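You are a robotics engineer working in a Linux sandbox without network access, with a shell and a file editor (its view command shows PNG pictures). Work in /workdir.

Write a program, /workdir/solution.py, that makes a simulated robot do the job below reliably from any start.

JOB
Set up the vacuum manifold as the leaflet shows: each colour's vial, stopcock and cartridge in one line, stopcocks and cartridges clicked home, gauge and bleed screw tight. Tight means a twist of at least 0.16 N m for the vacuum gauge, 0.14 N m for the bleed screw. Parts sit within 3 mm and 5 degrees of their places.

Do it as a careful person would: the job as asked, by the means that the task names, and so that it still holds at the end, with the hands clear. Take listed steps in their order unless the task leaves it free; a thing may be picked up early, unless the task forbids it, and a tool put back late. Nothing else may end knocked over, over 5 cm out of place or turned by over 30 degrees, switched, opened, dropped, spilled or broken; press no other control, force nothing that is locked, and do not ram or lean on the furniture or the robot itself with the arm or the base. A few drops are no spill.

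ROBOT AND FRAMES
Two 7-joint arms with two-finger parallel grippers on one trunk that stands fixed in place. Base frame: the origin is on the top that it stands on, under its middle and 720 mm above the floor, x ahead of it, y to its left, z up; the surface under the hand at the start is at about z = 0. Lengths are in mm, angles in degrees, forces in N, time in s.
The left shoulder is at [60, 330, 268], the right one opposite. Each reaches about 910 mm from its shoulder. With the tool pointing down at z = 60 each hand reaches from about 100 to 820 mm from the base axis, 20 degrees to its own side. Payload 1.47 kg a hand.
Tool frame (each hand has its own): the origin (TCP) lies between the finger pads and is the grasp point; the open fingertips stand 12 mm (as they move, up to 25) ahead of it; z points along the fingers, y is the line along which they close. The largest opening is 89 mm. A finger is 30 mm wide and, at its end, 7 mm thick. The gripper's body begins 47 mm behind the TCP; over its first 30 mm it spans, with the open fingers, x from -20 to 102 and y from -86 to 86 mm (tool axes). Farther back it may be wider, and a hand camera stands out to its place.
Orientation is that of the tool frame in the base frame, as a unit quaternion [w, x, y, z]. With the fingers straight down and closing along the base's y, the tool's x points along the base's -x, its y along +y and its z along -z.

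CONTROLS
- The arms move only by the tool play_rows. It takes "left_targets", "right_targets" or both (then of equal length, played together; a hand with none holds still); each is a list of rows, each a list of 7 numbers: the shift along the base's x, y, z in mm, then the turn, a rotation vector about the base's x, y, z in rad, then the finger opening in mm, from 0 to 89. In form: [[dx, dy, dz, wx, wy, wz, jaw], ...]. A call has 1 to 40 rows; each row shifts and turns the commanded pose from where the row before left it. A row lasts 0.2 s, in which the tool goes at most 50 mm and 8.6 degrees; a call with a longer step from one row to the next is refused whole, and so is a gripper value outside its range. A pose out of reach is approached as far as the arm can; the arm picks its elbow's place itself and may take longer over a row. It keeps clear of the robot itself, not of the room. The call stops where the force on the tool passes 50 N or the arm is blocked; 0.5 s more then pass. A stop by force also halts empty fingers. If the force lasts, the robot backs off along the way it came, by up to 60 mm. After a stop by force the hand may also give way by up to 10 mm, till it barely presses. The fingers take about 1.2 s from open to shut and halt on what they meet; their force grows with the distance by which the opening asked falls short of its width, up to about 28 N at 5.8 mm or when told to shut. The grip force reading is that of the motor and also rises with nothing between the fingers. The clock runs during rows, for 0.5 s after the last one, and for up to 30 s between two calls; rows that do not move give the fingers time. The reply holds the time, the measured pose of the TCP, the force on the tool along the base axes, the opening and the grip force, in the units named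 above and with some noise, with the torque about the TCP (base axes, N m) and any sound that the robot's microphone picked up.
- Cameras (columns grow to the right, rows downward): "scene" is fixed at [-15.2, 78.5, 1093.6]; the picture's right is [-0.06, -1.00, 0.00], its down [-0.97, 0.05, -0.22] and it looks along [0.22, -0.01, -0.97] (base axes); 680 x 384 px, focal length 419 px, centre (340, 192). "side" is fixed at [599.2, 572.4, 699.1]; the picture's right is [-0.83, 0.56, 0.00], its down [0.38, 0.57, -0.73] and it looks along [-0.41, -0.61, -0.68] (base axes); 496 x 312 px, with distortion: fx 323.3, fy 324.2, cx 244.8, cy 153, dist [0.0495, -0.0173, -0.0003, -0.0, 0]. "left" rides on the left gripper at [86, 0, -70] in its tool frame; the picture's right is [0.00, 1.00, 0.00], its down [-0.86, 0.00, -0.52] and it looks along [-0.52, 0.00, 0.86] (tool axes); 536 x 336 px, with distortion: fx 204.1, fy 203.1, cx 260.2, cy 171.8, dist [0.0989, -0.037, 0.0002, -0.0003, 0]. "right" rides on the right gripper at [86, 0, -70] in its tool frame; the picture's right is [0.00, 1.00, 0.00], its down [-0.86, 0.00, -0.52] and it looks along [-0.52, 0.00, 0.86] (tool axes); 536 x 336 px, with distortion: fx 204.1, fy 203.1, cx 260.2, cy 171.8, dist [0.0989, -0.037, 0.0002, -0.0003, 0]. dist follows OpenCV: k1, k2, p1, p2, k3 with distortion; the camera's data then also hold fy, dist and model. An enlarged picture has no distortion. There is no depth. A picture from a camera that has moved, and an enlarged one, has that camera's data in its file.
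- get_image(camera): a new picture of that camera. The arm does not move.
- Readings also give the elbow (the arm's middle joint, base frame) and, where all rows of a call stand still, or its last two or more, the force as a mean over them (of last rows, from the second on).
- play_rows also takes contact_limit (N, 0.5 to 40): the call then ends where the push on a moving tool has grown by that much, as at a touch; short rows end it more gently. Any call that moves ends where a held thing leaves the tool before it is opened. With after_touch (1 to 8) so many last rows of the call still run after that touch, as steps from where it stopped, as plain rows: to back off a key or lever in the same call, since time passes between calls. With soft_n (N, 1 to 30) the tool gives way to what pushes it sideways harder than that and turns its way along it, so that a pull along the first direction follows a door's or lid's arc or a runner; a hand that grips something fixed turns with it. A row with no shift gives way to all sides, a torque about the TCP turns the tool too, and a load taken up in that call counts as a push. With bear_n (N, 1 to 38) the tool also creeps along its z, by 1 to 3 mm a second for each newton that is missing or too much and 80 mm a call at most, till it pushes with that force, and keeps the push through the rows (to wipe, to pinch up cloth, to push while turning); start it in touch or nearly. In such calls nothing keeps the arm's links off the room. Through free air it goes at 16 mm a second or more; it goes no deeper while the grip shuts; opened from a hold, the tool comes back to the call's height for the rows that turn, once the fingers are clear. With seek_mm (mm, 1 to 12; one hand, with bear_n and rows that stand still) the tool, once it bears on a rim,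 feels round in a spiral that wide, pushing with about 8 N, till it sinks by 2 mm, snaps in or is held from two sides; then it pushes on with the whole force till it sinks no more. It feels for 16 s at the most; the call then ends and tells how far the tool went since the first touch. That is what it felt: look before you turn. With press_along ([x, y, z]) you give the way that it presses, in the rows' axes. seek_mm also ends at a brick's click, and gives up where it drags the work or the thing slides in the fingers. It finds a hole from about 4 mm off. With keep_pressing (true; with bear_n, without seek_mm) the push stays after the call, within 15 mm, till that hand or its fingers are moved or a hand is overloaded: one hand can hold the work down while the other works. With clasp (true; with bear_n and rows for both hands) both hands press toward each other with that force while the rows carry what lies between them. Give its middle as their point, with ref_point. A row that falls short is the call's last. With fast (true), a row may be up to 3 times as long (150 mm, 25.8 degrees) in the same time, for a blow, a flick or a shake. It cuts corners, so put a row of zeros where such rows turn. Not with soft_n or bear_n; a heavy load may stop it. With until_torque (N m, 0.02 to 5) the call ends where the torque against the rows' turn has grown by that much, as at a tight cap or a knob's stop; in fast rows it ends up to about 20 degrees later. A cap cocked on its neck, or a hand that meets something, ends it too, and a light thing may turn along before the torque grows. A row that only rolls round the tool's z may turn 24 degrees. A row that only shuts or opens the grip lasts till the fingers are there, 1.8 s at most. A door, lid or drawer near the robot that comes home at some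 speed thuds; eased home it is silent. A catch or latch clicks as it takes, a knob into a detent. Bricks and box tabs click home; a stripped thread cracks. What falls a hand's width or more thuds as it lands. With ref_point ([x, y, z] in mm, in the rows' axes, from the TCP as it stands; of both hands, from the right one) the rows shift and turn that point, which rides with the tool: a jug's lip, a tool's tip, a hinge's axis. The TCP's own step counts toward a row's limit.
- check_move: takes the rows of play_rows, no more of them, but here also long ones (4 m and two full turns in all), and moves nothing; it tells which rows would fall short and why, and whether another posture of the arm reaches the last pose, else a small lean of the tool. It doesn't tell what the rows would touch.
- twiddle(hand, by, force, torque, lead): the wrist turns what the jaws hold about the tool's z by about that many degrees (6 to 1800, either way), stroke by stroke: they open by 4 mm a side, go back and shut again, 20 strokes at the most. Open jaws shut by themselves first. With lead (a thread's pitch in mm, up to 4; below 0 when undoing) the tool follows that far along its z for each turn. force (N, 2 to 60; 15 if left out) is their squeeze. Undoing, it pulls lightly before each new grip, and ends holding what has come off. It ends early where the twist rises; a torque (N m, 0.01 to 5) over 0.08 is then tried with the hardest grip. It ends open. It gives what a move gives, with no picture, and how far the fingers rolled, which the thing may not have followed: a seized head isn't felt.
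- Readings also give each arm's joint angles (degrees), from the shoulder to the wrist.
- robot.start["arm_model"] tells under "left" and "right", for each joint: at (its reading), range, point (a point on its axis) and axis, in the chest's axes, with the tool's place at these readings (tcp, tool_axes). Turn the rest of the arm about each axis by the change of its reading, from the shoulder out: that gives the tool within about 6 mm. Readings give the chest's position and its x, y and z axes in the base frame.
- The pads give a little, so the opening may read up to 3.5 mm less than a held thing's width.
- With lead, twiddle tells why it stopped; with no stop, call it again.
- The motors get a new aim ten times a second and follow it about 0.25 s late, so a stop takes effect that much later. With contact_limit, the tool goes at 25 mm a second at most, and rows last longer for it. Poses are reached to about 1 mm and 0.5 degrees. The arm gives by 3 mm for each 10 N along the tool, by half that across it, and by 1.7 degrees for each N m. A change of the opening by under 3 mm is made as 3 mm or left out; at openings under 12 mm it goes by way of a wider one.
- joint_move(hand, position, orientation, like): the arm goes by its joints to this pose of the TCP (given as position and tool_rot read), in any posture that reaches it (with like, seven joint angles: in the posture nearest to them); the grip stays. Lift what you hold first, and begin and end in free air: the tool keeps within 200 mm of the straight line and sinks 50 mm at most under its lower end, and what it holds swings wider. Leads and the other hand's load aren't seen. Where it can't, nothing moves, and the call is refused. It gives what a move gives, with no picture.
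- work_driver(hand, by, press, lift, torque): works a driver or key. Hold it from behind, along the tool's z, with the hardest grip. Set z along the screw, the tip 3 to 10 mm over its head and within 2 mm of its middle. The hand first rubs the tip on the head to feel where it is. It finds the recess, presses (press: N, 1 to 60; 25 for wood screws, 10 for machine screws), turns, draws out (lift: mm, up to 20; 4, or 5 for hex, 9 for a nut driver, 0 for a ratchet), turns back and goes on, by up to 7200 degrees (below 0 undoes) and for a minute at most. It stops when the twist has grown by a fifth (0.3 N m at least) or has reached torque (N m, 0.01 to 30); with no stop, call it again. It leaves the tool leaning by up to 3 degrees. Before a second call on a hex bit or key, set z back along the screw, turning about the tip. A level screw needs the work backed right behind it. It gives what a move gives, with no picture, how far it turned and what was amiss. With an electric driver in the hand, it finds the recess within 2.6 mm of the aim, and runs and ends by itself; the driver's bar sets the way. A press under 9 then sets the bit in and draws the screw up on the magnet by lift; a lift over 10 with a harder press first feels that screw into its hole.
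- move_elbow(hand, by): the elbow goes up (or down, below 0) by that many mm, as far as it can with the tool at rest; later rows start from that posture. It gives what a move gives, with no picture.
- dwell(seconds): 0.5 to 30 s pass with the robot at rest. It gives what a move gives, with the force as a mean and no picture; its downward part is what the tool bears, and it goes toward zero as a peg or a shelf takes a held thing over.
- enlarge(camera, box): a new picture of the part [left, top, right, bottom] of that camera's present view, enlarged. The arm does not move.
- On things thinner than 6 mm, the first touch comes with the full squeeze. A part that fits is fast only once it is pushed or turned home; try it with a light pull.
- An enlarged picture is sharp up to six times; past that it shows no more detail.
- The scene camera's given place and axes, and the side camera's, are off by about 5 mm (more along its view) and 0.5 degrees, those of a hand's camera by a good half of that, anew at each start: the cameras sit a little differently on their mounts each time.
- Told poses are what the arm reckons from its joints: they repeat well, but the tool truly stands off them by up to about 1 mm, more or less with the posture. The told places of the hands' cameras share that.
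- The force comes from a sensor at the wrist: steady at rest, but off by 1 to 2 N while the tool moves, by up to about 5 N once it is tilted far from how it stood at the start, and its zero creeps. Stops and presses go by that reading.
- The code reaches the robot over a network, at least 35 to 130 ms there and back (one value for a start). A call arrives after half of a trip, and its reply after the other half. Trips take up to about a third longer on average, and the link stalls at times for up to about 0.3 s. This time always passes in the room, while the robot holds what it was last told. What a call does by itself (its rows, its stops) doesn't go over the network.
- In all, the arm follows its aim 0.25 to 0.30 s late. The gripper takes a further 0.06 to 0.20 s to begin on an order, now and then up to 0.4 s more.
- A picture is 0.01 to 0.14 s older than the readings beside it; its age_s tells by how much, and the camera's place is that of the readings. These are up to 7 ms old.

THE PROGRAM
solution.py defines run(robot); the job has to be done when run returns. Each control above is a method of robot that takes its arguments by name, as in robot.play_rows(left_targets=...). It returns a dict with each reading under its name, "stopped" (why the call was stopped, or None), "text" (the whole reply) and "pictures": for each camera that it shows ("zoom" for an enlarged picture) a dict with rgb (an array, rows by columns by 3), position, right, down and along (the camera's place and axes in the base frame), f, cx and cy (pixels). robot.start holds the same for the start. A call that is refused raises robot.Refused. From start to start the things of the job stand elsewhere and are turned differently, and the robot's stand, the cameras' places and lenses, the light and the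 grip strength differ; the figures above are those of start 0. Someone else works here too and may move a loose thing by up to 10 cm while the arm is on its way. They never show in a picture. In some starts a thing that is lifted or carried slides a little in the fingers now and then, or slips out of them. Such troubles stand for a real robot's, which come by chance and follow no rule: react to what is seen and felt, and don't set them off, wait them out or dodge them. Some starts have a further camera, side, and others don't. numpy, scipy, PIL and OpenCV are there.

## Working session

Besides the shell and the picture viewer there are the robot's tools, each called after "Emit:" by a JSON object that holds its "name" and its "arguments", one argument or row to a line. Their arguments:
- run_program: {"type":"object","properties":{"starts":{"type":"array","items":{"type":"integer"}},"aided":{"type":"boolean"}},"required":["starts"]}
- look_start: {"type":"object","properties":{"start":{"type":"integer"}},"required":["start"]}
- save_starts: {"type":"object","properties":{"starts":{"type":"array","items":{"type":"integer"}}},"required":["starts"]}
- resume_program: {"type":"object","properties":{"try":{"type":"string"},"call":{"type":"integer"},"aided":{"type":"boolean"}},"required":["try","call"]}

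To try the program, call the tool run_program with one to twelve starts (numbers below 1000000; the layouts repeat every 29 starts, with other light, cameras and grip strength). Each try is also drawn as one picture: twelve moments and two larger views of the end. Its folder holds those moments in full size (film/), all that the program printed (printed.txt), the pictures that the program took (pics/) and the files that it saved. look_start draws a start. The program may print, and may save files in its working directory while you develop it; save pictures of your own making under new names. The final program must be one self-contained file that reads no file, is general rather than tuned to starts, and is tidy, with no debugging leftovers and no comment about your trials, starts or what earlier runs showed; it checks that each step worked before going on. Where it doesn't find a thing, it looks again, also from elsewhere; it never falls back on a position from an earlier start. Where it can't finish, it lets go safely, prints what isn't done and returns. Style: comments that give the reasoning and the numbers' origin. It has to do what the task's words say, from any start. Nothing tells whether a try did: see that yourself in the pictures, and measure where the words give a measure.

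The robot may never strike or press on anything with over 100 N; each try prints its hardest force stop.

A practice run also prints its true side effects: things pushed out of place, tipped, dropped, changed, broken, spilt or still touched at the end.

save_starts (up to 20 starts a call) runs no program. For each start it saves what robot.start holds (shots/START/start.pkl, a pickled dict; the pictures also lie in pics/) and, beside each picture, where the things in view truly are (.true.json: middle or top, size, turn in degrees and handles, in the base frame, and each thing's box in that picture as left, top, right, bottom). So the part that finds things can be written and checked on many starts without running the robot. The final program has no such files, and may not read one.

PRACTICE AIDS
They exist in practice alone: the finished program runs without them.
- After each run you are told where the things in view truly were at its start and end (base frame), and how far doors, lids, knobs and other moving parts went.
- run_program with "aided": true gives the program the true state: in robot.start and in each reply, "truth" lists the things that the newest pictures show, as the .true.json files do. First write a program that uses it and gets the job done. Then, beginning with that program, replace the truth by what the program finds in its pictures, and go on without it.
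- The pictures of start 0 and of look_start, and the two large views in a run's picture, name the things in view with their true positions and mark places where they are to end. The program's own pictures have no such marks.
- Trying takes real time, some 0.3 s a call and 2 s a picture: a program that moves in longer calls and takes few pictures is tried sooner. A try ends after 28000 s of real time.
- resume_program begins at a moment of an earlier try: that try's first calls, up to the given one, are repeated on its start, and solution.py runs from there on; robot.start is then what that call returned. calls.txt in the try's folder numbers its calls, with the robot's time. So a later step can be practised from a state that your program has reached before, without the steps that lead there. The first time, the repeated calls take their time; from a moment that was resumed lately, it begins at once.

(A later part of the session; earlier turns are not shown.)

```bash
cd /workdir && cat dev/src/04_robot.py
```

```text
# ---------------------------------------------------------------------------------------------
# The robot: hands, arms and cameras
# ---------------------------------------------------------------------------------------------

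CAMERA_PLACE = np.array([86.3, 0, -70.3])       # in the tool's frame
HAND_SHAPES = {}


def finger_reach(opening):
    """How far the fingertips stand ahead of the TCP; each finger swings on a 55 mm link."""
    return np.sqrt(55 ** 2 - (max(opening - 18, 0) / 2) ** 2) - 29.5


def hand_shape(opening):
    """The hand at this opening in the tool's frame, and points on its surface."""
    opening = round(opening)
    if opening not in HAND_SHAPES:
        pad, tip, knuckle = opening / 2, finger_reach(opening), 56 + 0.34 * opening
        fingers = [Solid((-width, width), sorted((side * inner, side * outer)), (tip - far, tip - near))
                   for side in (-1, 1) for width, inner, outer, near, far in (
                       (15, pad, pad + 7, 0, 16), (16, pad, pad + 13, 16, 34),
                       (16, pad, pad + 18, 34, 70), (8, pad + 18, pad + 31, 42, 58),
                       (8, pad + 18, knuckle, 58, 95))]
        body = [Solid((-23, 23), (-53, 53), (-80, -47)), Solid((-33, 33), (-54, 54), (-150, -80)),
                Solid((-53, -33), (-20, 20), (-140, -78)),                  # the cable's socket
                Solid((70, 112), (-24, 24), (-104, -50), clear=True),       # the camera
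                Solid((33, 70), (-10, 10), (-135, -95), clear=True)]        # and its bracket
        points = np.concatenate([s.surface(7.6) for s in fingers] + [s.surface(16) for s in body])
        HAND_SHAPES[opening] = Shape(*fingers, *body), points
    return HAND_SHAPES[opening]


class Room:
    """What is known to stand on the bench."""

    def __init__(self):
        # The trunk is a foot, a plate and a mast that leans back by 16 degrees.
        self.things = [
            Thing("trunk", Shape(cylinder(46, (0, 90)), Solid((-115, 73), (-33, 33), (84, 110))), frame()),
            Thing("mast", Shape(Solid((-18, 18), (-28, 28), (0, 950))), frame((0, 0, 105), turn(Y, -16)))]

    def distance(self, points, skip=(), within=40):
        """Each point's distance from the nearest thing, cut off at within."""
        nearest = np.full(points.shape[:-1], float(within))
        for thing in self.things:
            if thing.pose is not None and thing not in skip:
                near = norm(points - thing.middle) < thing.shape.radius + within
                if near.any():
                    nearest[near] = np.minimum(nearest[near], thing.distance(points[near]))
        return nearest


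class Camera:
    def __init__(self, arm, lens):
        self.arm, self.lens = arm, lens
        self.size = np.array(lens["rgb"].shape[1::-1])
        self.correction = np.eye(4)     # from its told place to its true one
        self.gains = None

    def balance(self, rgb):
        """Gains that take the colour cast out; the first view is mostly of the blue-grey bench."""
        if self.gains is None:
            bench = np.median(rgb, (0, 1))
            self.gains = np.float32(bench.mean() / bench * (0.94, 1, 1.04))
        return self.gains

    def enlarge(self, middle, zoom):
        size = self.size / zoom
        corner = np.clip(middle - size / 2, 0, self.size - size)
        box = [int(v) for v in (*corner, *(corner + size))]
        reply = self.arm.robot.enlarge(camera=self.arm.name, box=box)
        keep_truth(reply)  # DEV
        return reply["pictures"]["zoom"]

    def panorama(self):
        """All that lies above the fingers in the picture, at about 1 mm a pixel from 500 mm."""
        return View([self.enlarge(self.size * (u, v), 2.5)
                     for v in (0.2, 0.53) for u in (0.2, 0.5, 0.8)], self)

    def look(self, point, span):
        """A view that is span mm high where the point is."""
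        lens, tool = self.lens, self.arm.pose
        mount = frame(CAMERA_PLACE, turn(Y, -31.2) @ turn(Z, 90))
        p = place(inverse(tool @ mount), point)
        flat = p[:2] / max(p[2], 1)
        spread = min(flat @ flat, 2)
        k1, k2 = lens["dist"][:2] if "dist" in lens else (0, 0)
        middle = lens["f"] * flat * (1 + k1 * spread + k2 * spread ** 2) + (lens["cx"], lens["cy"])
        zoom = np.clip(self.size[1] * p[2] / (lens["f"] * span), 1.05, 6)
        return View([self.enlarge(middle, zoom)], self)


def spin(radians, axis):
    return Rotation.from_rotvec(np.multiply.outer(radians, axis)).as_matrix()


class Arm:
    # The links as arm_model gives them, each in the frame of the joint before it, mm.
    UPPER, FORE, HAND = np.array([[52.5, 0, 293], [-77.5, 0, 342.5], [-76, 0, 246.8]])
    FLIP = np.diag([-1.0, -1, 1])
    # Balls that cover the arm: four from the shoulder to the elbow, four down the forearm, the
    # wrist, and two behind the hand.
    RADII = np.array([72, 62, 62, 72, 55, 50, 48, 48, 56, 46, 44])
    ENDS, END_RADII = np.array([(0, 0, -95), CAMERA_PLACE]), (55, 35)      # the gripper's body and the camera
    HIGH = 100          # joint moves keep the hand this high, over anything small and unnoticed

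    def __init__(self, robot, name, room, readings):
        self.robot, self.name, self.room, self.readings = robot, name, room, readings
        model = robot.start["arm_model"][name]
        self.shoulder = np.array(robot.start["chest position"]) + model["point"][0]
        self.side = np.sign(self.shoulder[1])
        self.limits = np.radians(model["range"])
        # Folded farther than this, the shoulder, the elbow or the wrist would meet the arm itself.
        self.limits[1, 0], self.limits[3, 1], self.limits[5, 1] = np.radians([-88, 174, 142])
        # The left arm counts its four rolling joints the other way round.
        self.signs = np.array([-self.side, 1] * 3 + [-self.side])
        self.base = Thing("base", Shape(cylinder(65, (0, 16)), cylinder(62, (16, 330)),
                                        Solid((-95, 0), (-30, 30), (0, 75))),
                          frame(self.shoulder * (1, 1, 0)))
        room.things.append(self.base)
        self.camera = Camera(self, robot.start["pictures"][name])
        self.opening = min(self.gap, 89)
        self.other = None
        self.load = self.grip = None        # the part in the hand, and its pose in the tool's frame

    # -- readings

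    def read(self, key):
        return np.array(self.readings[f"{self.name}_{key}"], float)

    @property
    def pose(self):
        return frame(self.read("position"), Rotation.from_quat(np.roll(self.read("tool_rot"), -1)).as_matrix())

    @property
    def joints(self):
        return np.radians(self.read("joint angles")) * self.signs

    @property
    def gap(self):
        return float(self.read("finger_gap"))

    def call(self, control, **arguments):
        try:
            reply = getattr(self.robot, control)(**arguments)
        except self.robot.Refused as refusal:
            raise NoWay(f"{control} was refused: {refusal}") from None
        self.readings.update(reply)
        trace(self, control, arguments, reply)  # DEV
        return reply

    # -- kinematics

    def forward(self, q):
        """The tool's pose and the balls' middles, for one posture or many."""
        upper = spin(q[..., 0], Z) @ spin(q[..., 1], Y) @ spin(q[..., 2], Z)
        fore = upper @ spin(q[..., 3], Y)
        hand = fore @ spin(q[..., 4], Z) @ spin(q[..., 5], Y)
        elbow = self.shoulder + upper @ self.UPPER
        wrist = elbow + fore @ self.FORE
        tool = np.tile(np.eye(4), q.shape[:-1] + (1, 1))
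        tool[..., :3, :3], tool[..., :3, 3] = hand @ spin(q[..., 6], Z) @ self.FLIP, wrist + hand @ self.HAND
        balls = ([self.shoulder + upper[..., 2] * k for k in (0, 100, 200)] + [elbow]
                 + [wrist - fore[..., 2] * k for k in (300, 225, 150, 75, 0)]
                 + [tool[..., :3, 3] - hand[..., 2] * k for k in (250, 185)])
        return tool, np.stack(balls, -2)

    def solutions(self, tool):
        """All postures for a pose: with the last joint given, the other six follow in closed form."""
        q7 = np.radians(np.arange(-168, 169, 2.0))
        hand = tool[:3, :3] @ self.FLIP @ spin(-q7, Z)
        span, pivot = tool[:3, 3] - hand @ self.HAND - self.shoulder, hand[:, :, 1]
        a, b = norm(self.UPPER), norm(self.FORE)
        found = []
        with np.errstate(invalid="ignore", divide="ignore"):
            # The elbow's angle follows from the wrist's distance. The forearm then has to lie
            # square to the sixth joint's axis, which leaves two ways.
            q4 = (np.arccos(np.clip((norm(span) ** 2 - a * a - b * b) / (2 * a * b), -1, 1))
                  + np.arctan2(*self.UPPER[::2]) - np.arctan2(*self.FORE[::2]))
            inner = spin(-q4, Y) @ self.UPPER + self.FORE
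            flat = span - (span * pivot).sum(1)[:, None] * pivot
            cosine = np.where(norm(span) < a + b - 8, inner[:, 2] / norm(flat), np.nan)[:, None]
            for way, over in itertools.product((1, -1), repeat=2):
                z = cosine * unit(flat) + way * np.sqrt(1 - cosine ** 2) * np.cross(pivot, unit(flat))
                x = (span - inner[:, 2:] * z) / inner[:, :1]
                fore = np.stack([x, np.cross(z, x), z], -1)
                u, w = fore @ spin(-q4, Y), fore.transpose(0, 2, 1) @ hand
                found.append(np.stack([
                    np.arctan2(over * u[:, 1, 2], over * u[:, 0, 2]), over * np.arccos(u[:, 2, 2]),
                    np.arctan2(over * u[:, 2, 1], -over * u[:, 2, 0]), q4,
                    np.arctan2(-w[:, 0, 1], w[:, 1, 1]), np.arctan2(-w[:, 2, 0], w[:, 2, 2]), q7], 1))
        q = np.concatenate(found)
        return q[(self.slack(q) > np.radians(5)).all(1)]

    def slack(self, q):
        return np.minimum(q - self.limits[:, 0], self.limits[:, 1] - q)

    def link_clearance(self, q, beside=None):
        """For each posture, how far the links stay from the room, from the arm's own upper part
        and from the other arm, if that one's posture is given."""
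        tool, balls = self.forward(q)
        room = self.room.distance(balls, (self.base, self.load), 100) - self.RADII
        column = self.base.distance(balls[:, 6:]) - self.RADII[6:]
        ends = tool[:, None, :3, 3] + self.ENDS @ tool[:, :3, :3].transpose(0, 2, 1)
        lower, radii = np.concatenate([balls[:, 7:], ends], 1), np.r_[self.RADII[7:], self.END_RADII]
        own = norm(lower[:, :, None] - balls[:, None, :3]) - radii[:, None] - self.RADII[:3]
        # The controller refuses to bring the hand within 70 mm of the other arm's column.
        gaps = [room.min(1), column.min(1), own.min((1, 2)), (balls[..., 2] - self.RADII).min(1) - 20,
                (self.other.base.distance(lower) - radii).min(1) - 70]
        if beside is not None:
            tool, others = self.other.forward(beside)
            others, radii = np.r_[others, place(tool, self.ENDS)], np.r_[self.RADII, self.END_RADII]
            gaps.append((norm(balls[:, :, None] - others) - self.RADII[:, None] - radii).min((1, 2)) - 15)
        return np.min(gaps, 0)

    def posture(self, tool, like=None, beside=None):
        """The best clear posture for a pose, or None. Like another, or else the least contorted."""
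        q = self.solutions(tool)
        if len(q):
            if like is None:
                cost = self.strain(q) + 0.15 * np.abs(q - self.joints).max(1)
            else:
                cost = norm(q - like)
            q = q[np.argsort(cost)][:150]
            q = q[self.link_clearance(q, beside) > 0]
        return q[0] if len(q) else None

    def strain(self, q):
        """Low with the elbow up, the forearm unrolled and every joint well within its range."""
        tight = np.maximum(0.45 - self.slack(q), 0)
        return 0.6 * q[..., 2] ** 2 + 0.3 * q[..., 4] ** 2 + 4 * (tight ** 2).sum(-1)

    def postures(self, tools, beside=None):
        """Postures along a short way through these poses, each near the one before; or None."""
        chain = [self.posture(tools[0], None, beside)]
        for tool in tools[1:]:
            if chain[-1] is not None:
                q = self.posture(tool, chain[-1], beside)
                chain.append(q if q is not None and np.abs(q - chain[-1]).max() < 0.9 else None)
        return None if chain[-1] is None else chain

    def outline(self):
        """Points on the hand and on what it holds, in the tool's frame."""
        points = hand_shape(self.gap)[1]
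        return np.r_[points, place(self.grip, self.load.shape.surface(12))] if self.load else points

    def bodies(self):
        """The hand and what it holds, where they are now."""
        hand = Thing("hand", hand_shape(self.gap)[0], self.pose)
        return [hand, Thing("load", self.load.shape, hand.pose @ self.grip)] if self.load else [hand]

    def clearance_from(self, points):
        """How far these points stay from this arm as it stands, with its hand and load."""
        gaps = [(norm(points[:, None] - self.forward(self.joints)[1]) - self.RADII).min()]
        if norm(points - self.read("position")).min() < 220:
            gaps += [body.distance(points).min() for body in self.bodies()]
        return min(gaps)

    # -- moves by the joints

    def sweep(self, q, outline):
        """For each posture in turn: the clearance of the whole arm, and the hand's lowest point."""
        links = self.link_clearance(q, self.other.joints) + 15
        berth = 10 if self.other.load else 60       # an empty hand can make way
        for tool, gap in zip(self.forward(q)[0], links):
            points = place(tool, outline)
            yield min(gap, self.room.distance(points, within=25).min(),
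                      self.other.clearance_from(points[::3]) - berth), points[:, 2].min()

    def route(self, goal):
        """Postures that lead to the goal on straight lines in joint space, or None."""
        start, outline = self.joints, self.outline()
        gaps, lows = zip(*self.sweep(np.array([start, goal]), outline))
        if gaps[1] < 3:
            return None

        def clear(a, b):
            count = int(norm(np.diff(self.forward(np.linspace(a, b, 6))[0][:, :3, 3], axis=0)).sum() / 18
                        + np.abs(b - a).max() / 0.15) + 3
            q = np.linspace(a, b, count)
            q = q[np.argsort(np.abs(np.arange(count) - count / 2) % 4, kind="stable")]
            # An end that lies close to something lowers the demands, but only in its own vicinity.
            away = np.stack([norm(q - start), norm(q - goal)], 1)
            need_gap = np.minimum((np.array(gaps) - 1 + 20 * away).min(1), 14)
            need_low = np.minimum((np.array(lows) - 3 + 60 * away).min(1), self.HIGH)
            return all(gap >= g and low >= h for (gap, low), g, h in
                       zip(self.sweep(q, outline), need_gap, need_low))

        if clear(start, goal):
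            return [goal]

        def vias(q):
            """The posture itself, the same raised and drawn toward the middle, and chance ones."""
            tool = self.forward(q)[0]
            outward = (tool[:3, 3] - self.shoulder) * (1, 1, 0)
            found = [q]
            for rise, draw in itertools.product((60, 140, 260), (0, 0.6)):
                step = rise * Z + draw * (unit(outward) * 380 - outward)
                found.append(self.posture(shifted(tool, step), q))
            found += list(q + np.random.default_rng(0).normal(0, 0.35, (14, 7)))
            return [v for v in found if v is not None and self.slack(v).min() > 0.05]

        firsts = [v for k, v in enumerate(vias(start)) if k == 0 or clear(start, v)]
        lasts = [v for k, v in enumerate(vias(goal)) if k == 0 or clear(v, goal)]
        pairs = sorted(itertools.product(firsts, lasts),
                       key=lambda p: norm(np.diff([start, *p, goal], axis=0)).sum())
        for first, last in pairs[1:60]:
            if clear(first, last):
                return [q for q, was in ((first, start), (last, goal)) if q is not was] + [goal]
        return None

    def travel(self, goal):
        """Go to a posture. The other arm makes way where it is in the way and holds nothing."""
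        try:
            self.take_route(goal)
        except NoWay:
            if self.other.load or not self.other.park():
                raise
            self.take_route(goal)

    def take_route(self, goal):
        route = self.route(goal)
        if route is None:
            raise NoWay(f"the {self.name} arm has no clear way")
        for q in route:
            self.swing(q)

    def swing(self, goal):
        """One joint move; in halves where it would stray more than joint_move allows."""
        start = self.joints
        way = self.forward(np.linspace(start, goal, 9))[0]
        tips = way[:, :3, 3]
        if (norm(tips - np.linspace(tips[0], tips[-1], 9)).max() > 150
                or tips[:, 2].min() < tips[[0, -1], 2].min() - 35):
            self.swing((start + goal) / 2)
            self.swing(goal)
        elif np.abs(goal - start).max() > 0.005:
            try:
                reply = self.call("joint_move", hand=self.name, position=tips[-1].tolist(),
                                  orientation=np.roll(Rotation.from_matrix(way[-1, :3, :3]).as_quat(), 1).tolist(),
                                  like=(np.degrees(goal) * self.signs).tolist())
            except NoWay:
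                # Joint moves keep farther from the other arm than rows do: go the same way by rows.
                if not self.reaches(*way[1:]):
                    raise
                return self.glide(*way[1:], step=45)
            if reply["stopped"] or norm(self.pose[:3, 3] - tips[-1]) > 10:
                raise Setback(f"the {self.name} arm was stopped on its way: {reply['stopped']}")

    def park(self):
        """Swing out to the arm's own side, high over the bench and out of all views; says whether it moved."""
        spot = self.shoulder * (1, 1, 0) + (170, self.side * 380, 400)
        if norm(self.pose[:3, 3] - spot) < 20:
            return False
        options = [self.posture(frame(spot, pointing_down(yaw))) for yaw in range(0, 360, 45)]
        options = sorted((q for q in options if q is not None), key=lambda q: np.abs(q - self.joints).max() + self.strain(q))
        for q in options[:3]:
            try:
                self.take_route(q)
                return True
            except NoWay:
                continue
        return False

    # -- moves along lines

    def rows(self, *goals, step=25, swivel=7):
        """Rows that lead through these poses, none longer than step or turning more than swivel."""
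        rows = []
        for start, goal in zip((self.pose,) + goals, goals):
            shift = goal[:3, 3] - start[:3, 3]
            twist = Rotation.from_matrix(goal[:3, :3] @ start[:3, :3].T).as_rotvec()
            count = int(max(norm(shift) / step, np.degrees(norm(twist)) / swivel)) + 1
            rows += [[*(shift / count).tolist(), *(twist / count).tolist(), float(self.opening)]] * count
        return rows

    def play(self, rows, **options):
        return self.call("play_rows", **{f"{self.name}_targets": rows}, **options)

    def reaches(self, *goals):
        """Whether the controller can take the tool through these poses on straight lines."""
        rows = self.rows(*goals, step=200, swivel=60)
        return "short" not in self.call("check_move", **{f"{self.name}_targets": rows})["text"]

    def glide(self, *goals, step=25):
        rows = self.rows(*goals, step=step)
        for k in range(0, len(rows), 40):
            reply = self.play(rows[k:k + 40])
            if reply["stopped"]:
                raise Setback(f"the {self.name} hand was stopped: {reply['stopped']}")

    def approach(self, plan):
        """Come down a plan's way as far as its last pose but one, with the other arm well clear."""
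        points = np.r_[self.forward(plan.posture)[1], place(plan.way[0], self.outline()[::5])]
        if not self.other.load and self.other.clearance_from(points) < 120:
            self.other.park()
        self.travel(plan.posture)
        if not self.reaches(*plan.way[1::-1]):
            raise NoWay(f"the {self.name} arm can't reach all the way")
        self.glide(plan.way[1])

    def withdraw(self):
        """Leave a tight place, upward or back along the tool, whichever leaves more room."""
        outline, way = self.outline(), [self.pose]

        def gap(tool):
            return self.room.distance(place(tool, outline)).min()

        while len(way) < 14 and (gap(way[-1]) < 14 or place(way[-1], outline)[:, 2].min() < 50):
            steps = [shifted(way[-1], 14 * unit(Z - k * way[0][:3, 2])) for k in (0, 1, 1000)]
            gaps = [min(gap(step), 8) - 0.3 * k for k, step in enumerate(steps)]
            way.append(steps[np.argmax(gaps)])
        if way[1:]:
            self.glide(*way[1:])

    def feel(self, goal, limit=4):
        """Go gently till something is touched; gives how far from the goal the tool stopped.

        A stop takes 0.25 s to act, so the last 10 mm, where a touch is likely, are taken slowly.
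        """
        step = goal[:3, 3] - self.pose[:3, 3]
        last = unit(step) * min(norm(step), 10)
        rows = self.rows(shifted(goal, -last), step=max(4, norm(step) / 30))
        self.play(rows + [[*(last / 6).tolist(), 0, 0, 0, float(self.opening)]] * 6, contact_limit=limit)
        return norm(goal[:3, 3] - self.pose[:3, 3])

    def nudge(self, step):
        self.play([[*np.asarray(step, float).tolist(), 0, 0, 0, float(self.opening)]])

    def press(self, force, unloaded, **options):
        """Creep straight down till the hand bears this force; gives what the replies said."""
        text = ""
        for _ in range(4):
            reply = self.play([[0, 0, 0, 0, 0, 0, float(self.opening)]] * 10,
                              bear_n=force, press_along=[0, 0, -1], **options)
            text += reply["text"]
            if (self.read("ft_force") - unloaded)[2] > 0.7 * force or reply["stopped"]:
                break
        return text

    def ease(self, unloaded):
        """Take a push off again, or the hand would spring forward on letting go."""
        for _ in range(3):
            force = self.read("ft_force") - unloaded
            if force[2] < 2.5:
                break
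            self.nudge((force - Z) * (0.1, 0.1, 0.25))      # a little under the arm's give, in mm per N

    def set_fingers(self, opening):
        self.opening = min(opening, 89)
        self.play([[0, 0, 0, 0, 0, 0, float(self.opening)]])
```

```bash
cd /workdir && cat dev/src/06_plan.py
```

```text
# ---------------------------------------------------------------------------------------------
# Choosing grips and poses
# ---------------------------------------------------------------------------------------------

TORQUES = {"gauge": 0.22, "bleed": 0.20}    # N m: those asked for, and 0.06 for the sensor's error
ROOMY = 7                                   # how far each open finger stands off the part
LIFT = 28                                   # takes a part out of the deepest hole, the vials' 20 mm
PITCHES = (0, 6, -6, 12, -12, 20, -20, 30, -30, 42, -42, 55, -55)   # at 55 the hand nears the bench


def cheapest(options, patience=150000):
    """The best of many options, of which only the promising ones are worked out; or None.

    Each option is a generator that yields its costs one by one, the quickly known first; a cost
    below 0 counts as none. It ends by returning its plan, a list of finer options, or nothing if
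    it proves impossible.
    """
    order = itertools.count()
    queue = [(0, next(order), option) for option in options]
    while queue and next(order) < patience:
        cost, rank, option = heapq.heappop(queue)
        try:
            heapq.heappush(queue, (cost + max(next(option), 0), rank, option))
        except StopIteration as end:
            if isinstance(end.value, SimpleNamespace):
                end.value.cost = cost
                return end.value
            for finer in end.value or ():
                heapq.heappush(queue, (cost, next(order), finer))
    return None


def hold(part, axes, tips):
    """What the fingers get with these axes and their tips' middle here, both in the part's frame.

    Gives the grip, the width, how long the line of contact is, and how far the pads' nearest and
    farthest edges lie from the part's top; None if they miss or would meet something wider first.
    Pads that close askew to the axis only have to cover the part's middle.
    """
    skin, askew = (part.skin - tips) @ axes, abs(axes[2, 1]) > 0.05
    for start, end, width in [(part.spot - 1, part.spot + 1, 80)] if askew else part.grips:
        under = (np.abs(skin[:, :2]) < (15.5, width / 2 + 12)).all(1) & (skin[:, 2] < 0.5)
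        heights = np.arange(start, end + 0.1, 0.5)
        line = (part.stem + heights[:, None] * Z - tips) @ axes
        inside = np.min([16 - np.abs(line[:, 0]), -line[:, 2], 32 + line[:, 2]], 0)     # the pad's edges
        met = heights[inside > 2]
        if len(met) > 4 and under.any() and np.ptp(skin[under, 1]) < width + 1.5:
            low, high = skin[under, 1].min(), skin[under, 1].max()
            tool = frame(tips + axes @ (0, (low + high) / 2, -finger_reach(high - low)), axes)
            return SimpleNamespace(
                grip=inverse(tool), width=high - low, depth=part.length - met[0] + 2,
                contact=min(2 * inside.min(), 16 - np.abs(line[:, 0]).max()) if askew else np.ptp(met),
                bare=part.length - part.skin[under, 2].max())
    return None


def top_hold(part, roll, depth):
    return hold(part, pointing_down(roll), part.stem + (part.length - depth) * Z)


class Planner:
    """Works out how to pick a part up, pass it over, set it in or lay it aside."""

    def __init__(self, scout):
        self.scout, self.room, self.arms = scout, scout.room, scout.arms
        self.failures = []      # part, arm and tool pose of each attempt that went wrong
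        self.known = {}         # slow answers, which hold till something is moved

    def once(self, key, work):
            self.known[key] = work()

    def postures(self, arm, way):
        """The postures down a way that leads out; ways within about 12 mm share them."""
        key = tuple(np.round(np.r_[way[0][:3, :2].ravel() * 20, way[0][:3, 3] / 12, way[-1][2, 3] / 12]))
        return self.once((arm, key), lambda: arm.postures(way[::-1]))

    def clearance(self, tool, points, part):
        return self.room.distance(place(tool, points), (part,), 20).min()

    def way_out(self, tool, points, part, step):
        """Poses from the tool's out to free air, by this step and then up; and their clearance."""
        way = [tool, shifted(tool, step)]
        gaps = [self.clearance(shifted(tool, step * k), points, part)
                for k in np.linspace(0, 1, int(norm(step) / 14) + 2)]
        for rise in range(18, 150, 18):
            if gaps[-1] > 14 or min(gaps) < 0 or (rise > 75 and gaps[-1] > 8):
                break
            way.append(shifted(way[1], rise * Z))
            gaps.append(self.clearance(way[-1], points, part))
        return way[:2] + way[-1:], min(gaps)

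    def distrust(self, part, arm, tool):
        """A cost for trying again what has gone wrong before."""
        return sum(1.5 for p, a, t in self.failures if p is part and a is arm
                   and norm(t[:3, 3] - tool[:3, 3]) < 40 and angle(t[:3, :3].T, tool[:3, :3].T).max() < 20)

    @staticmethod
    def slant_limit(part):
        """A screw is turned about the tool's axis. Other parts may be held somewhat aslant."""
        return 5 if part.kind in TORQUES else 31

    def seating(self, arm, part, grip, width):
        """How the arm sets the part in with this grip, or None."""
        if angle(grip[:3, 2], -Z) > self.slant_limit(part):
            return None
        points = hand_shape(width + 2 * ROOMY)[1]
        rise = max(part.seat + part.mouth, 92) - part.seat + 20       # over its hole and the tank's rim
        # Round parts get their turn from the hand: count it from the line along which that closes.
        start = np.degrees(np.arctan2(grip[1, 0], grip[1, 1])) if len(part.spins) > 1 else 0

        def option(spin):
            tool = self.scout.seat(part, spin) @ inverse(grip)
            # Best with the fingers closing along the tank or across it, as they then have most room.
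            yield abs((self.scout.tank.pose[:3, :3].T @ tool[:3, 1])[:2].prod()) + self.distrust(part, arm, tool)
            way, gap = self.way_out(tool, points, part, rise * Z)
            if gap < 1.5:
                return None
            yield 0.4 * (6 - gap)
            q = self.postures(arm, way)
            if q is None:
                return None
            yield arm.strain(q[-1]) - 0.3
            return SimpleNamespace(spin=spin, way=way, posture=q[0])

        return cheapest(option(start + spin) for spin in part.spins)

    def meeting(self, giver, part, grip, width):
        """Where and how the other hand takes the part over by its top, or None."""
        taker, (giver_shape, giver_points) = giver.other, hand_shape(width + 2 * ROOMY)

        def option(roll, depth):
            yield 0.15 * (part.head - depth)
            held = self.once((part, roll, depth), lambda: top_hold(part, roll, depth))
            relative, (shape, points) = grip @ inverse(held.grip), hand_shape(held.width + 2 * ROOMY)
            # The cameras see the part best, and are least in the way, from opposite sides.
            yield 0.4 * (1 - relative[2, 0])
            if min(giver_shape.distance(place(relative, points)).min(),
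                   shape.distance(place(inverse(relative), giver_points)).min()) < 1.8:
                return None
            seating = self.once((taker, part, roll * (len(part.spins) == 1)),
                                lambda: self.seating(taker, part, held.grip, held.width))
            if seating is None:
                return None
            yield 0.5 * (seating.cost - 0.5)
            return list(self.venues(giver, part, grip, giver_points, held, relative))

        rolls = range(0, 360, 90 if part.kind == "stopcock" else 30)
        return cheapest((option(roll, depth) for roll in rolls for depth in range(part.head, 5, -2)), 25000)

    def venues(self, giver, part, grip, points, held, relative):
        """Options for the two hands to meet: in a V, each from its own side, low over the bench."""
        taker, taking = giver.other, hand_shape(held.width + 2 * ROOMY)[1]
        # The V in the giver's frame: z is its middle, and x leads from the giver to the taker.
        vee = frame(place(grip, part.shape.middle), axes_along(-Z - relative[:3, 2] + 1e-3 * X, Z - relative[:3, 2]))

        def by_spot(spot):
            # What slips out should fall on the bench, and not far.
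            over_tank = self.scout.tank.distance(np.array([*spot[:2], 50])) < 50
            yield abs(spot[0] - 330) / 200 + abs(spot[1]) / 400 + (spot[2] - 170) / 200 + 0.6 * over_tank
            return [by_turns(spot, *turns) for turns in itertools.product((0, 30, -30), (0, 30, -30), (0, 20, -20))
                    if np.count_nonzero(turns) < 3]

        def by_turns(spot, lean, yaw, tip):
            yield (abs(lean) + abs(yaw) + 1.5 * abs(tip)) / 60
            tool = frame(spot, turn(Z, yaw - 90 * giver.side) @ turn(X, lean) @ turn(Y, tip)) @ inverse(vee)
            goal = tool @ relative
            before, after = goal @ frame(-110 * Z), tool @ frame(-80 * Z)
            for pose, hand in ((tool, points), (goal, taking), (before, taking), (after, points)):
                if self.clearance(pose, hand[::3], part) < 20 or place(pose, hand)[:, 2].min() < 60:
                    return None
            yield self.distrust(part, giver, tool)
            ours = self.postures(giver, [after, tool])
            theirs = ours and taker.postures([before, goal], ours[0])
            if not theirs:
                return None
            yield 0.5 * (giver.strain(ours[0]) + taker.strain(theirs[1]) - 2)
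            return SimpleNamespace(held=held, postures=(ours[0], theirs[0]), tool=tool)

        return map(by_spot, itertools.product((330, 400, 260), range(-200, 201, 100), (170, 240, 320)))

    def picking(self, part, aside=False):
        """The best way to pick the part up where it lies, with what has to follow; or None."""
        pose, axis = part.pose, part.pose[:3, 2]
        standing, floor = abs(axis[2]) > 0.95, max(place(pose, part.skin)[:, 2].min(), 0)
        plain = top_hold(part, 90, part.head)
        setters = [] if aside else [arm for arm in self.arms if part.kind in ("stopcock", "lid")
                                    or self.seating(arm, part, plain.grip, plain.width)]

        def by_direction(key, closing):
            if abs(closing[2]) > 0.44:      # beyond 26 degrees the lower finger can't get round the part
                return None
            ahead = turn(closing, key[1]) @ unit(closing * closing[2] - Z)
            yield (angle(ahead, -Z) / 28) ** 2 + 3 * abs(closing[2])
            axes, slant = np.stack([np.cross(closing, ahead), closing, ahead], 1), angle(ahead, -axis)
            along = abs(closing @ axis)
            # A part that is held askew may twist in the fingers, the more so the less square it is.
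            uses = [("lay aside", 8 + 4 * along * np.sqrt(1.001 - along ** 2), self.arms)]
            if along < 0.05 and slant < self.slant_limit(part):
                uses.append(("set in", slant / 20, setters))
            if along < 0.05 and slant > 60:
                uses.append(("pass", 1.5, [arm.other for arm in setters]))
            return [by_use(key, axes, margin, *use) for use in uses if use[2] for margin in (ROOMY, 3.5)]

        def by_use(key, axes, margin, use, cost, arms):
            yield cost + 0.2 * (ROOMY - margin)
            # The pads' middle is tried along the axis or, where they close askew, across the part.
            if abs(axes[:, 1] @ axis) < 0.05:
                width, span = part.grips[-1][2], part.length / 2 + 14
                anchors = place(pose, part.stem + (part.length / 2 + np.arange(-1, 1, 0.05)[:, None] * span) * Z)
            else:
                width = part.length
                anchors = place(pose, part.spot * Z) + np.arange(-14, 15, 2)[:, None] * unit(np.cross(axes[:, 1], Z))
            # The pads reach up to 10 mm past the axis, and stay 1.2 mm over what the part rests on.
            sag = 15 * abs(axes[2, 0]) + (width / 2 + margin + 7) * abs(axes[2, 1])
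            past = np.minimum((anchors[:, 2:] - floor - 1.2 - sag) / -axes[2, 2], 10)
            return [by_place((*key, k), axes, margin, use, arms, tips)
                    for k, tips in enumerate(anchors + past * axes[:, 2])]

        def by_place(key, axes, margin, use, arms, tips):
            held = hold(part, pose[:3, :3].T @ axes, place(inverse(pose), tips))
            if held is None or (use == "pass" and held.bare < 8):
                return None
            yield 0.15 * (10 - held.contact)
            if use == "set in" or standing and axis[2] > 0:
                yield 0.1 * abs(held.depth - part.head)
            else:       # near its middle, and with room over its top for the other hand
                yield 0.02 * abs(part.length - held.bare - held.depth)
                yield 0.3 * (part.head + 2.5 - held.bare) * (use == "pass")
            tool, opening = pose @ inverse(held.grip), min(held.width + 2 * margin, 88)
            hand, points = hand_shape(opening)
            if self.clearance(tool, points, part) < 0.8 or hand.distance(place(held.grip, part.skin[::3])).min() < 1:
                return None
            way, gap = self.way_out(tool, points, part, -65 * axes[:, 2])
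            gap = min(gap, self.clearance(shifted(tool, LIFT * Z), points, part))
            if gap < 0.8:
                return None
            yield 0.4 * (6 - gap) + 1.0 * (gap < 2)
            sight = np.linspace(part.middle, place(way[1], CAMERA_PLACE), 20)[2:]
            yield 0.6 * (self.room.distance(sight, (part,)).min() < 3)
            plan = dict(use=use, grip=held.grip, width=held.width, opening=opening, way=way)
            return [by_arm(key, SimpleNamespace(arm=arm, **plan)) for arm in arms]

        def by_arm(key, plan):
            arm = plan.arm
            yield self.distrust(part, arm, plan.way[0]) + (arm.side * pose[1, 3] < 0) * min(abs(pose[1, 3]) / 500, 0.2)
            q = self.postures(arm, plan.way)
            if q is None:
                return None
            plan.posture = q[0]
            yield arm.strain(q[-1]) - 0.5
            if plan.use != "lay aside":
                work = self.seating if plan.use == "set in" else self.meeting
                alike = key[1:] if standing and len(part.spins) > 1 else key     # round parts have no heading
                sequel = self.once((arm, part, plan.use, alike), lambda: work(arm, part, plan.grip, plan.width))
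                if sequel is None:
                    return None
                yield 0.5 * (sequel.cost - 2)
            return plan

        if standing:
            rolls = {"lid": (90, 270), "stopcock": range(0, 360, 90)}.get(part.kind, range(0, 360, 15))
            closings = [turn(axis, roll) @ pose[:3, 0] for roll in rolls]
        else:
            # Across the axis. Where a wall leaves no room for that: end to end or, if stubby, any way.
            across = unit(np.cross(axis, Z))
            closings = [turn(axis, roll) @ across for roll in range(0, 360, 9)] + [axis, -axis]
            closings += [turn(Z, yaw) @ across for yaw in range(0, 360, 15) if yaw % 90 and part.length < 40]
        return cheapest(by_direction((k, pitch), closing) for k, closing in enumerate(closings) for pitch in PITCHES)

    def staging(self, arm):
        """Where the arm can lay its load down: on a clear patch that both hands reach. Or None."""
        part, points = arm.load, hand_shape(min(arm.gap + 2 * ROOMY, 89))[1]
        skin = place(arm.grip, part.skin[::3])
        # Lean the tool so that the part comes as near to a rest as it can.
        lean = min(range(-55, 56), key=lambda k: abs(k) / 20 + min(
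            abs(angle(pointing_down(0, k) @ arm.grip[:3, 2], Z) - angle(axes[:, 2], Z))
            for axes, height in part.rests if height >= 0))

        def by_spot(spot):
            yield norm(spot - (320, 0, 0)) / 250 + (110 - self.room.distance(spot[None], (part,), 110)[0]) / 25
            return [by_yaw(spot, yaw) for yaw in range(0, 360, 45)]

        def by_yaw(spot, yaw):
            axes = pointing_down(yaw, lean)
            lowest = min((skin @ axes[2]).min(), (points @ axes[2]).min() - 1)
            tool = frame((spot - axes @ skin.mean(0)) * (1, 1, 0) - lowest * Z, axes)
            way, gap = self.way_out(tool, np.r_[points, skin], part, 60 * Z)
            if gap < 6:
                return None
            yield 0.1 * (20 - gap) + self.distrust(part, arm, tool)
            q = self.postures(arm, way)
            if q is None:
                return None
            yield arm.strain(q[-1]) - 0.5 + 0.1 * np.abs(q[0] - arm.joints).max()
            return SimpleNamespace(way=way, posture=q[0])

        spots = np.array(list(itertools.product(range(160, 521, 30), range(-300, 301, 30), [8])), float)
        return cheapest(map(by_spot, spots))
```

```bash
cd /workdir && cat dev/src/07_job.py dev/src/09_dev.py
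```

```text
# ---------------------------------------------------------------------------------------------
# The job
# ---------------------------------------------------------------------------------------------

LIGHT_PUSH = 5      # well over the force sensor's error
FIRM_PUSH = 22      # the push fits click home at 10 to 15 N
PITCH = 1.2         # between those of the two threads, which take three to six turns


def caught(part, width, gap):
    """Whether the fingers have stopped on the part. The pads give by up to 3.5 mm, and they may
    miss a stopcock's lever and close on its 13 mm body."""
    return (13 if part.kind == "stopcock" else width) - 4 < gap < width + 2


def centred(part, grip, gap):
    """The grip with the part's stem where the shut pads leave it: midway, but for a lever."""
    offset = -np.sign(grip[1, 0]) * max(gap - 13, 0) / 2 * (part.kind == "stopcock")
    return shifted(grip, (offset - place(grip, part.stem + part.length * Z)[1]) * Y)


class Job:
    def __init__(self, robot):
        room, readings = Room(), dict(robot.start)
        self.arms = left, right = [Arm(robot, name, room, readings) for name in ("left", "right")]
        left.other, right.other = right, left
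        self.room, self.scout = room, Scout(room, self.arms)
        self.planner = Planner(self.scout)
        self.attempt = None     # the part, arm and tool pose now being tried
        self.misses = 0         # how often the present grip has let its part down

    def holder(self, part):
        return next((arm for arm in self.arms if arm.load is part), None)

    # -- single stages

    def pick(self, part, aside=False):
        scout = self.scout
        before = part.pose
        side = 0 if before is None else before[1, 3]
        scout.examine(part, min(self.arms, key=lambda arm: -arm.side * side))
        self.planner.known.clear()
        plan = self.planner.picking(part, aside)
        if plan is None:
            return self.make_room(part, aside)
        note('PICK', part.name, plan.arm.name, plan.use, 'cost', plan.cost, 'tool', plan.way[0], 'w', plan.width, plan.opening, 'grip', plan.grip, error(part, part.pose))  # DEV
        arm, pose = plan.arm, part.pose
        self.attempt = part, arm, plan.way[0]
        arm.set_fingers(plan.opening)
        arm.approach(plan)
        # A last look, with this arm's own error in it, also shows if the part was moved meanwhile.
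        round_ = abs(pose[2, 2]) > 0.95 and len(part.spins) > 1
        seen = scout.track(part, [arm.camera.look(part.middle, 2 * part.shape.radius + 60)],
                           (5, 5, 0.05, 0.05, 0.05, 0.05 if round_ else 8), 0.4)
        tool = part.pose @ inverse(plan.grip)
        # Where something spoils the view from here, it must do that the part has twice been found there.
        stayed = before is not None and norm(before[:3, 3] - pose[:3, 3]) < 2 and self.planner.distrust(*self.attempt)
        if norm(tool[:3, 3] - plan.way[0][:3, 3]) > 3.5 or not (seen or stayed):
            raise Setback(f"the {part.name} isn't where it was")
        arm.glide(tool @ frame(-55 * Z))
        short = arm.feel(tool)
        if short > 3:
            raise Setback(f"the fingers met something on their way to the {part.name}")
        arm.set_fingers(0)
        # A part that was met askew may turn square to the pads.
        if not (caught(part, plan.width, arm.gap) or (plan.use == "lay aside" and arm.gap > 9)):
            arm.set_fingers(plan.opening)
            raise Setback(f"the fingers didn't get the {part.name} right")
        arm.load, arm.grip, part.pose = part, inverse(arm.pose) @ part.pose, None
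        arm.grip[1, 3] = plan.grip[1, 3]
        if plan.use != "lay aside":
            arm.grip = centred(part, arm.grip, arm.gap)
        self.misses = 2 * (plan.use == "lay aside")
        arm.withdraw()

    def make_room(self, part, aside):
        """No grip fits: lay the nearest loose neighbour aside."""
        near = [p for p in self.scout.loose() if p is not part and p.pose is not None
                and p.distance(part.middle) < part.shape.radius + 50]
        if aside or not near:
            raise Setback(f"the fingers have no room at the {part.name}")
        self.pick(min(near, key=lambda p: p.distance(part.middle)), aside=True)

    def lay_aside(self, arm):
        part, plan = arm.load, self.planner.staging(arm)
        if plan is None:
            raise Setback(f"there is no room to lay the {part.name} down")
        note('ASIDE', part.name, arm.name, plan.way[0])  # DEV
        self.attempt = part, arm, plan.way[0]
        arm.approach(plan)
        unloaded = arm.read("ft_force")
        arm.feel(shifted(plan.way[0], -4 * Z), 3)
        arm.ease(unloaded)
        self.let_go(arm, arm.pose @ arm.grip)

    def let_go(self, arm, pose):
        arm.load.pose, arm.load = pose, None
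        arm.set_fingers(arm.gap + 2 * ROOMY)
        arm.withdraw()

    def pass_over(self, giver, plan):
        scout, part, taker, held = self.scout, giver.load, giver.other, plan.held
        note('PASS', part.name, giver.name, plan.tool, 'cost', plan.cost, 'grip', held.grip)  # DEV
        self.attempt = part, giver, plan.tool
        taker.set_fingers(held.width + 2 * ROOMY)
        giver.travel(plan.postures[0])
        taker.travel(plan.postures[1])
        start, views = taker.pose, [scout.look_at_load(giver, giver)]
        try:
            for ahead in (25, 0):
                views.append(scout.look_at_load(taker, giver))
                if scout.fit_grip(giver, views) is None:
                    raise Setback(f"the {part.name} isn't seen in the hand")
                goal = giver.pose @ giver.grip @ inverse(held.grip)
                # If the part sits deeper in the giver's fingers than was meant, take less of it.
                for back in range(part.head - 4):
                    points = place(goal @ frame(-back * Z), taker.outline())
                    if hand_shape(giver.gap)[0].distance(place(inverse(giver.pose), points)).min() > 1.8:
                        break
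                if held.depth - back < 5 or not taker.reaches(goal @ frame(-(back + ahead) * Z)):
                    raise Setback(f"the other hand can't get at the {part.name}")
                taker.glide(goal @ frame(-(back + 25) * Z))
            if taker.feel(goal @ frame(-back * Z)) > 2.5:
                raise Setback(f"the hands met before the {part.name} was reached")
            grip = inverse(taker.pose) @ giver.pose @ giver.grip
            taker.set_fingers(0)
            if not caught(part, held.width, taker.gap):
                raise Setback(f"the other hand didn't get the {part.name} right")
        except Setback:
            taker.set_fingers(held.width + 2 * ROOMY)
            taker.glide(start)
            raise
        # The pads set the part square to them.
        grip = frame(grip[:3, 3], axes_along(grip[:3, 2] * (1, 0, 1), grip[:3, 0]))
        taker.load, taker.grip, giver.load, self.misses = part, centred(part, grip, taker.gap), None, 0
        giver.set_fingers(giver.gap + 2 * ROOMY)
        giver.glide(giver.pose @ frame(-80 * Z))
        giver.park()

    def set_in(self, arm, plan):
        scout, part = self.scout, arm.load
        note('SET', part.name, arm.name, plan.way[0], 'cost', plan.cost)  # DEV
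        self.attempt = part, arm, plan.way[0]
        arm.approach(plan)
        if part is scout.lid:       # held over the tank, it would hide the rings
            arm.glide(shifted(arm.pose, 10 * Z - 70 * scout.tank.pose[:3, 1]))
        scout.follow(arm, place(scout.seat(part, 0), part.mouth * Z if part is not scout.lid else -45 * Z))
        scout.check_grip(arm)
        seat = scout.seat(part, plan.spin)
        tool = seat @ inverse(arm.grip)
        if angle(tool[:3, 2], plan.way[0][:3, 2]) > 5 or norm(tool[:3, 3] - plan.way[0][:3, 3]) > 12:
            note('SLID', part.name)  # DEV
            return      # it has slid in the fingers; the next stage plans for the grip as it is now

        def tip():
            return (arm.pose @ arm.grip)[:3, 3] - seat[:3, 3]

        arm.glide(shifted(tool, plan.way[1][:3, 3] - plan.way[0][:3, 3]))
        unloaded = arm.read("ft_force")
        if arm.feel(shifted(tool, (part.mouth + 4) * Z)) > 3:
            raise Setback(f"something is in the way of the {part.name}")
        arm.nudge(-tip() * (1, 1, 0))
        heard = arm.press(LIGHT_PUSH, unloaded, soft_n=2)
        note('  light', part.kind, tip())  # DEV
        if tip()[2] > min(part.inside, 4):      # perhaps on the hole's rim
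            heard += arm.press(9, unloaded, seek_mm=4)
            note('  seek', part.kind, tip())  # DEV
        done = tip()[2] < part.inside
        if part.kind in ("stopcock", "cartridge"):
            for _ in range(2):
                if "snap" not in heard and tip()[2] < part.mouth:
                    heard += arm.press(FIRM_PUSH, unloaded, soft_n=2)
                    note('  firm', part.kind, tip())  # DEV
            done = "snap" in heard
        arm.ease(unloaded)
        if not done:
            raise Setback(f"the {part.name} didn't go in")
        if part.kind == "vial":
            self.stand_up(arm)
        if part.kind in TORQUES:
            self.tighten(arm, seat)
        else:
            self.let_go(arm, seat)
        scout.home.add(part)
        self.confirm(arm, part)

    def stand_up(self, arm):
        """Only its ring holds a vial, so it stays at whatever slant it is let go."""
        for _ in range(2):
            score, pose = self.scout.fit_in_ring(arm.load, [self.scout.look_at_load(arm, arm)])
            if score < IN_RING or angle(pose[:3, 2], Z) < 2.5:
                return
            arm.grip = inverse(arm.pose) @ pose
            upright = frame(self.scout.seat(arm.load, 0)[:3, 3] + Z / 2, axes_along(Z, pose[:3, 0]))
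            note('STAND UP', arm.load.name)  # DEV
            arm.glide(upright @ inverse(arm.grip))

    def tighten(self, arm, seat):
        """Twiddling lets go between strokes; from the first one on, the thread holds the screw."""
        part = arm.load
        part.pose, arm.load = seat, None
        for _ in range(3):
            reply = arm.call("twiddle", hand=arm.name, by=1440, force=15, torque=TORQUES[part.kind], lead=PITCH)
            arm.opening = arm.gap
            if "rose to the torque" in reply["text"]:
                return arm.withdraw()
        raise Setback(f"the {part.name} doesn't come tight")

    def confirm(self, arm, part):
        """See that the part stands in its place. One that has clicked or come tight is left alone."""
        scout, seat = self.scout, part.pose
        view = arm.camera.look(part.middle, 2 * part.shape.radius + 60)
        if part.kind == "vial":
            score, part.pose = scout.fit_in_ring(part, [view])
            right = score > IN_RING and angle(part.pose[:3, 2], Z) < 3.5
        else:
            seen = scout.track(part, [view], (3, 3, 0.05, 0.05, 0.05, 1 if part is scout.lid else 5), 0.35)
            right = seen and norm(part.middle - place(seat, part.shape.middle)) < 3
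        note('CONFIRM', part.name, right)  # DEV
        if not right and part.kind in ("vial", "lid"):
            scout.home.remove(part)
            raise Setback(f"the {part.name} doesn't sit right")
        part.pose = seat

    # -- the whole

    def advance(self, part):
        """Bring the part one stage nearer to its place."""
        planner = self.planner
        planner.known.clear()
        arm = next((arm for arm in self.arms if arm.load), None)
        if arm is None:
            return self.pick(part)
        if arm.load is part and self.misses < 2:
            seating = planner.seating(arm, part, arm.grip, arm.gap)
            if seating:
                return self.set_in(arm, seating)
            meeting = angle(arm.grip[:3, 2], -Z) > 55 and planner.meeting(arm, part, arm.grip, arm.gap)
            if meeting:
                return self.pass_over(arm, meeting)
        self.lay_aside(arm)

    def recover(self):
        """After a setback: see whether the load is still there, and get into free air."""
        if self.attempt:
            self.planner.failures.append(self.attempt)
        self.misses += 1
        for arm in self.arms:
            if arm.load:
                arm.set_fingers(0)
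                if arm.gap < 5:     # it has slipped out: start to look for it under the hand
                    note('DROPPED', arm.load.name, arm.pose)  # DEV
                    arm.load.pose, arm.load = levelled(arm.pose @ arm.grip, 0), None
                    arm.call("dwell", seconds=2)
            try:
                arm.withdraw()
            except Setback as setback:
                print(setback)

    def do_step(self, parts):
        """Set these parts in, those with most room first; says whether all are home."""
        scout, stages = self.scout, dict.fromkeys(parts, 0)

        def crowding(part):
            return 0 if part.pose is None else -self.room.distance(part.middle[None], (part, *scout.holders), 150)[0]

        while True:
            # A part takes three stages, or five if it is laid aside first. The rest is for setbacks.
            waiting = [p for p in parts if p not in scout.home and stages[p] < 24]
            if not waiting:
                return scout.home.issuperset(parts)
            part = min(waiting, key=lambda p: (not self.holder(p), stages[p] // 6, crowding(p)))
            stages[part] += 1
            self.attempt = None
            try:
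                self.advance(part)
            except Setback as setback:
                print(setback)
                note('SETBACK', setback)  # DEV
                stages[part] += 1
                self.recover()

    def clear_away(self):
        for arm in self.arms:
            try:
                if arm.load:
                    self.planner.known.clear()
                    self.lay_aside(arm)
                arm.withdraw()
                arm.park()
            except Setback as setback:
                print(setback)

    def look_around(self):
        for _ in range(3):
            try:
                return self.scout.survey()
            except Setback as setback:
                print(setback)
                self.recover()
        return False

    def work(self):
        scout = self.scout
        if self.look_around():
            for kinds in (("vial",), ("lid",), ("gauge", "bleed"), ("stopcock",), ("cartridge",)):
                if not self.do_step([p for p in scout.parts + [scout.lid] if p.kind in kinds]):
                    break
        self.clear_away()
        missing = [p.name for p in scout.parts + [scout.lid] if p not in scout.home]
        print("Not set in: " + ", ".join(missing) if missing else "The manifold is set up.")


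def run(robot):
    Job(robot).work()
# DEV<
import pickle, time, traceback
LOGFILE = None
def note(*a):
    global LOGFILE
    if LOGFILE is None: LOGFILE = open('log.txt', 'w')
    def f(x):
        if isinstance(x, np.ndarray):
            if x.shape == (4, 4): return '[%s z%s x%s]' % (np.round(x[:3, 3], 1).tolist(), np.round(x[:3, 2], 3).tolist(), np.round(x[:3, 0], 2).tolist())
            return np.round(x, 2).tolist()
        return round(float(x), 2) if isinstance(x, (float, np.floating)) else x
    print(*[f(x) for x in a], file=LOGFILE, flush=True)
def trace(arm, control, arguments, reply):
    extra = [l for l in reply['text'].split('\n') if not l.startswith(('left_', 'right_', 'chest', 'time', 'truth', 'left joints', 'right joints'))]
    if control == 'check_move':
        if 'short' in reply['text']: note('   .', arm.name, control, extra)
        return
    opts = {k: v for k, v in arguments.items() if not k.endswith('targets') and k not in ('hand', 'position', 'orientation', 'like', 'press_along')}
    if 'like' in arguments: opts['dq'] = round(float(np.abs(arm.read('joint angles') - arguments['like']).max()), 1)
    note('   .', '%.1f' % reply.get('time', 0), '#%d' % NCALL[0], arm.name[0], control[:5], opts or '', arm.read('position'), 'F', arm.read('ft_force'), 'gap', arm.gap, [e[:260] for e in extra] or '')
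TRUTH = {}
NPIC = [0]
NCALL = [0]
def keep_truth(reply):
    reply['pictures']['zoom']['index'] = NPIC[0]
    NPIC[0] += 1
    TRUTH.clear(); TRUTH.update({t['name'].replace('collection ', ''): t for t in reply.get('truth') or []})
def error(thing, pose):
    t = TRUTH.get('manifold tank' if thing.name == 'tank' else thing.name)
    if t is None or pose is None: return 'pic #%d' % NCALL[0]
    return 'pic #%d err %s tilt %.0f/%s yaw %s' % (NCALL[0], np.round(place(pose, thing.shape.middle) - t['centre'], 1).tolist(), angle(pose[:3, 2], Z), t['tilt'], t['yaw'])
JOB = []
SNAPS = [0, None, 0]
def dev_pack(x):
    job = JOB[0]
    if isinstance(x, View): return ('@view', x.camera.arm.name, x.indices, x.world)
    if isinstance(x, Arm): return ('@arm', x.name)
    if isinstance(x, Thing) and x in job.room.things: return ('@thing', job.room.things.index(x))
    if isinstance(x, (list, tuple, set)): return [dev_pack(y) for y in x]
    if isinstance(x, SimpleNamespace): return ('@ns', {k: dev_pack(v) for k, v in vars(x).items()})
    return None if callable(x) else x
def dev_arms():
    job = JOB[0]
    return dict(readings={k: v for k, v in job.arms[0].readings.items() if k.startswith(('left_', 'right_', 'time'))},
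                arms=[(dev_pack(a.load), None if a.grip is None else a.grip.copy(), a.opening, a.camera.correction, a.camera.gains) for a in job.arms])
def dev_world():
    job = JOB[0]
    return dict(dev_arms(), poses=[t.pose for t in job.room.things], leads=[list(getattr(t, 'leads', [])) for t in job.room.things],
                home=dev_pack(job.scout.home), failures=dev_pack(job.planner.failures), truth=dict(TRUTH), call=NCALL[0])
def dev_wrap(cls, name, quiet=False):
    f = getattr(cls, name)
    def g(self, *a, **k):
        if not JOB or (SNAPS[2] and quiet): return f(self, *a, **k)
        if SNAPS[1] is None: SNAPS[1] = open('snaps.pkl', 'wb')
        n = SNAPS[0]; SNAPS[0] += 1
        pickle.dump(dict(cls=cls.__name__, name=name, self=dev_pack(self) if isinstance(self, Arm) else None, args=dev_pack(a), kw={q: dev_pack(v) for q, v in k.items()}, world=dev_world()), SNAPS[1]); SNAPS[1].flush()
        t = time.process_time(); SNAPS[2] += quiet
        if not quiet: note('@%d' % n, name)
        try: return f(self, *a, **k)
        finally:
            SNAPS[2] -= quiet
            if quiet or time.process_time() - t > 3: note('@%d' % n, name, 'took %.1f' % (time.process_time() - t))
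    setattr(cls, name, g)
class DevStop(Exception): pass
class DevRobot:
    def __init__(s, r): s.r = r; s.start = r.start; s.Refused = r.Refused
    def __getattr__(s, k):
        def f(**a):
            NCALL[0] += 1
            return getattr(s.r, k)(**a)
        return f
def dev_install():
    for name in ('locate', 'track', 'fit_grip', 'find_line', 'find_leads', 'calibrate'): dev_wrap(Scout, name)
    for name in ('picking', 'seating', 'meeting', 'staging'): dev_wrap(Planner, name, True)
    init, recover, travel = View.__init__, Job.recover, Arm.travel
    def new_init(self, pictures, camera):
        init(self, pictures, camera); self.indices = [p['index'] for p in pictures]; self.world = dev_arms()
    View.__init__ = new_init
    count = [0]
    def new_recover(self):
        count[0] += 1
        if count[0] > DEV_SETBACKS: raise DevStop()
        recover(self)
    Job.recover = new_recover
    def new_travel(self, goal):
        try: travel(self, goal)
        except NoWay as e:
            n = SNAPS[0]; SNAPS[0] += 1
            if SNAPS[1] is None: SNAPS[1] = open('snaps.pkl', 'wb')
            pickle.dump(dict(cls='Arm', name='travel', self=dev_pack(self), args=[goal], kw={}, world=dev_world()), SNAPS[1]); SNAPS[1].flush()
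            note('@%d' % n, 'NOWAY', e); raise
    Arm.travel = new_travel
DEV_SETBACKS = 9
def run(robot):
    dev_install()
    JOB.append(Job(DevRobot(robot)))
    try: JOB[0].work()
    except DevStop: print('dev stop')
    except Exception:
        note(traceback.format_exc()); print(traceback.format_exc()[-700:])
    note('CPU', time.process_time())
# DEV>
```

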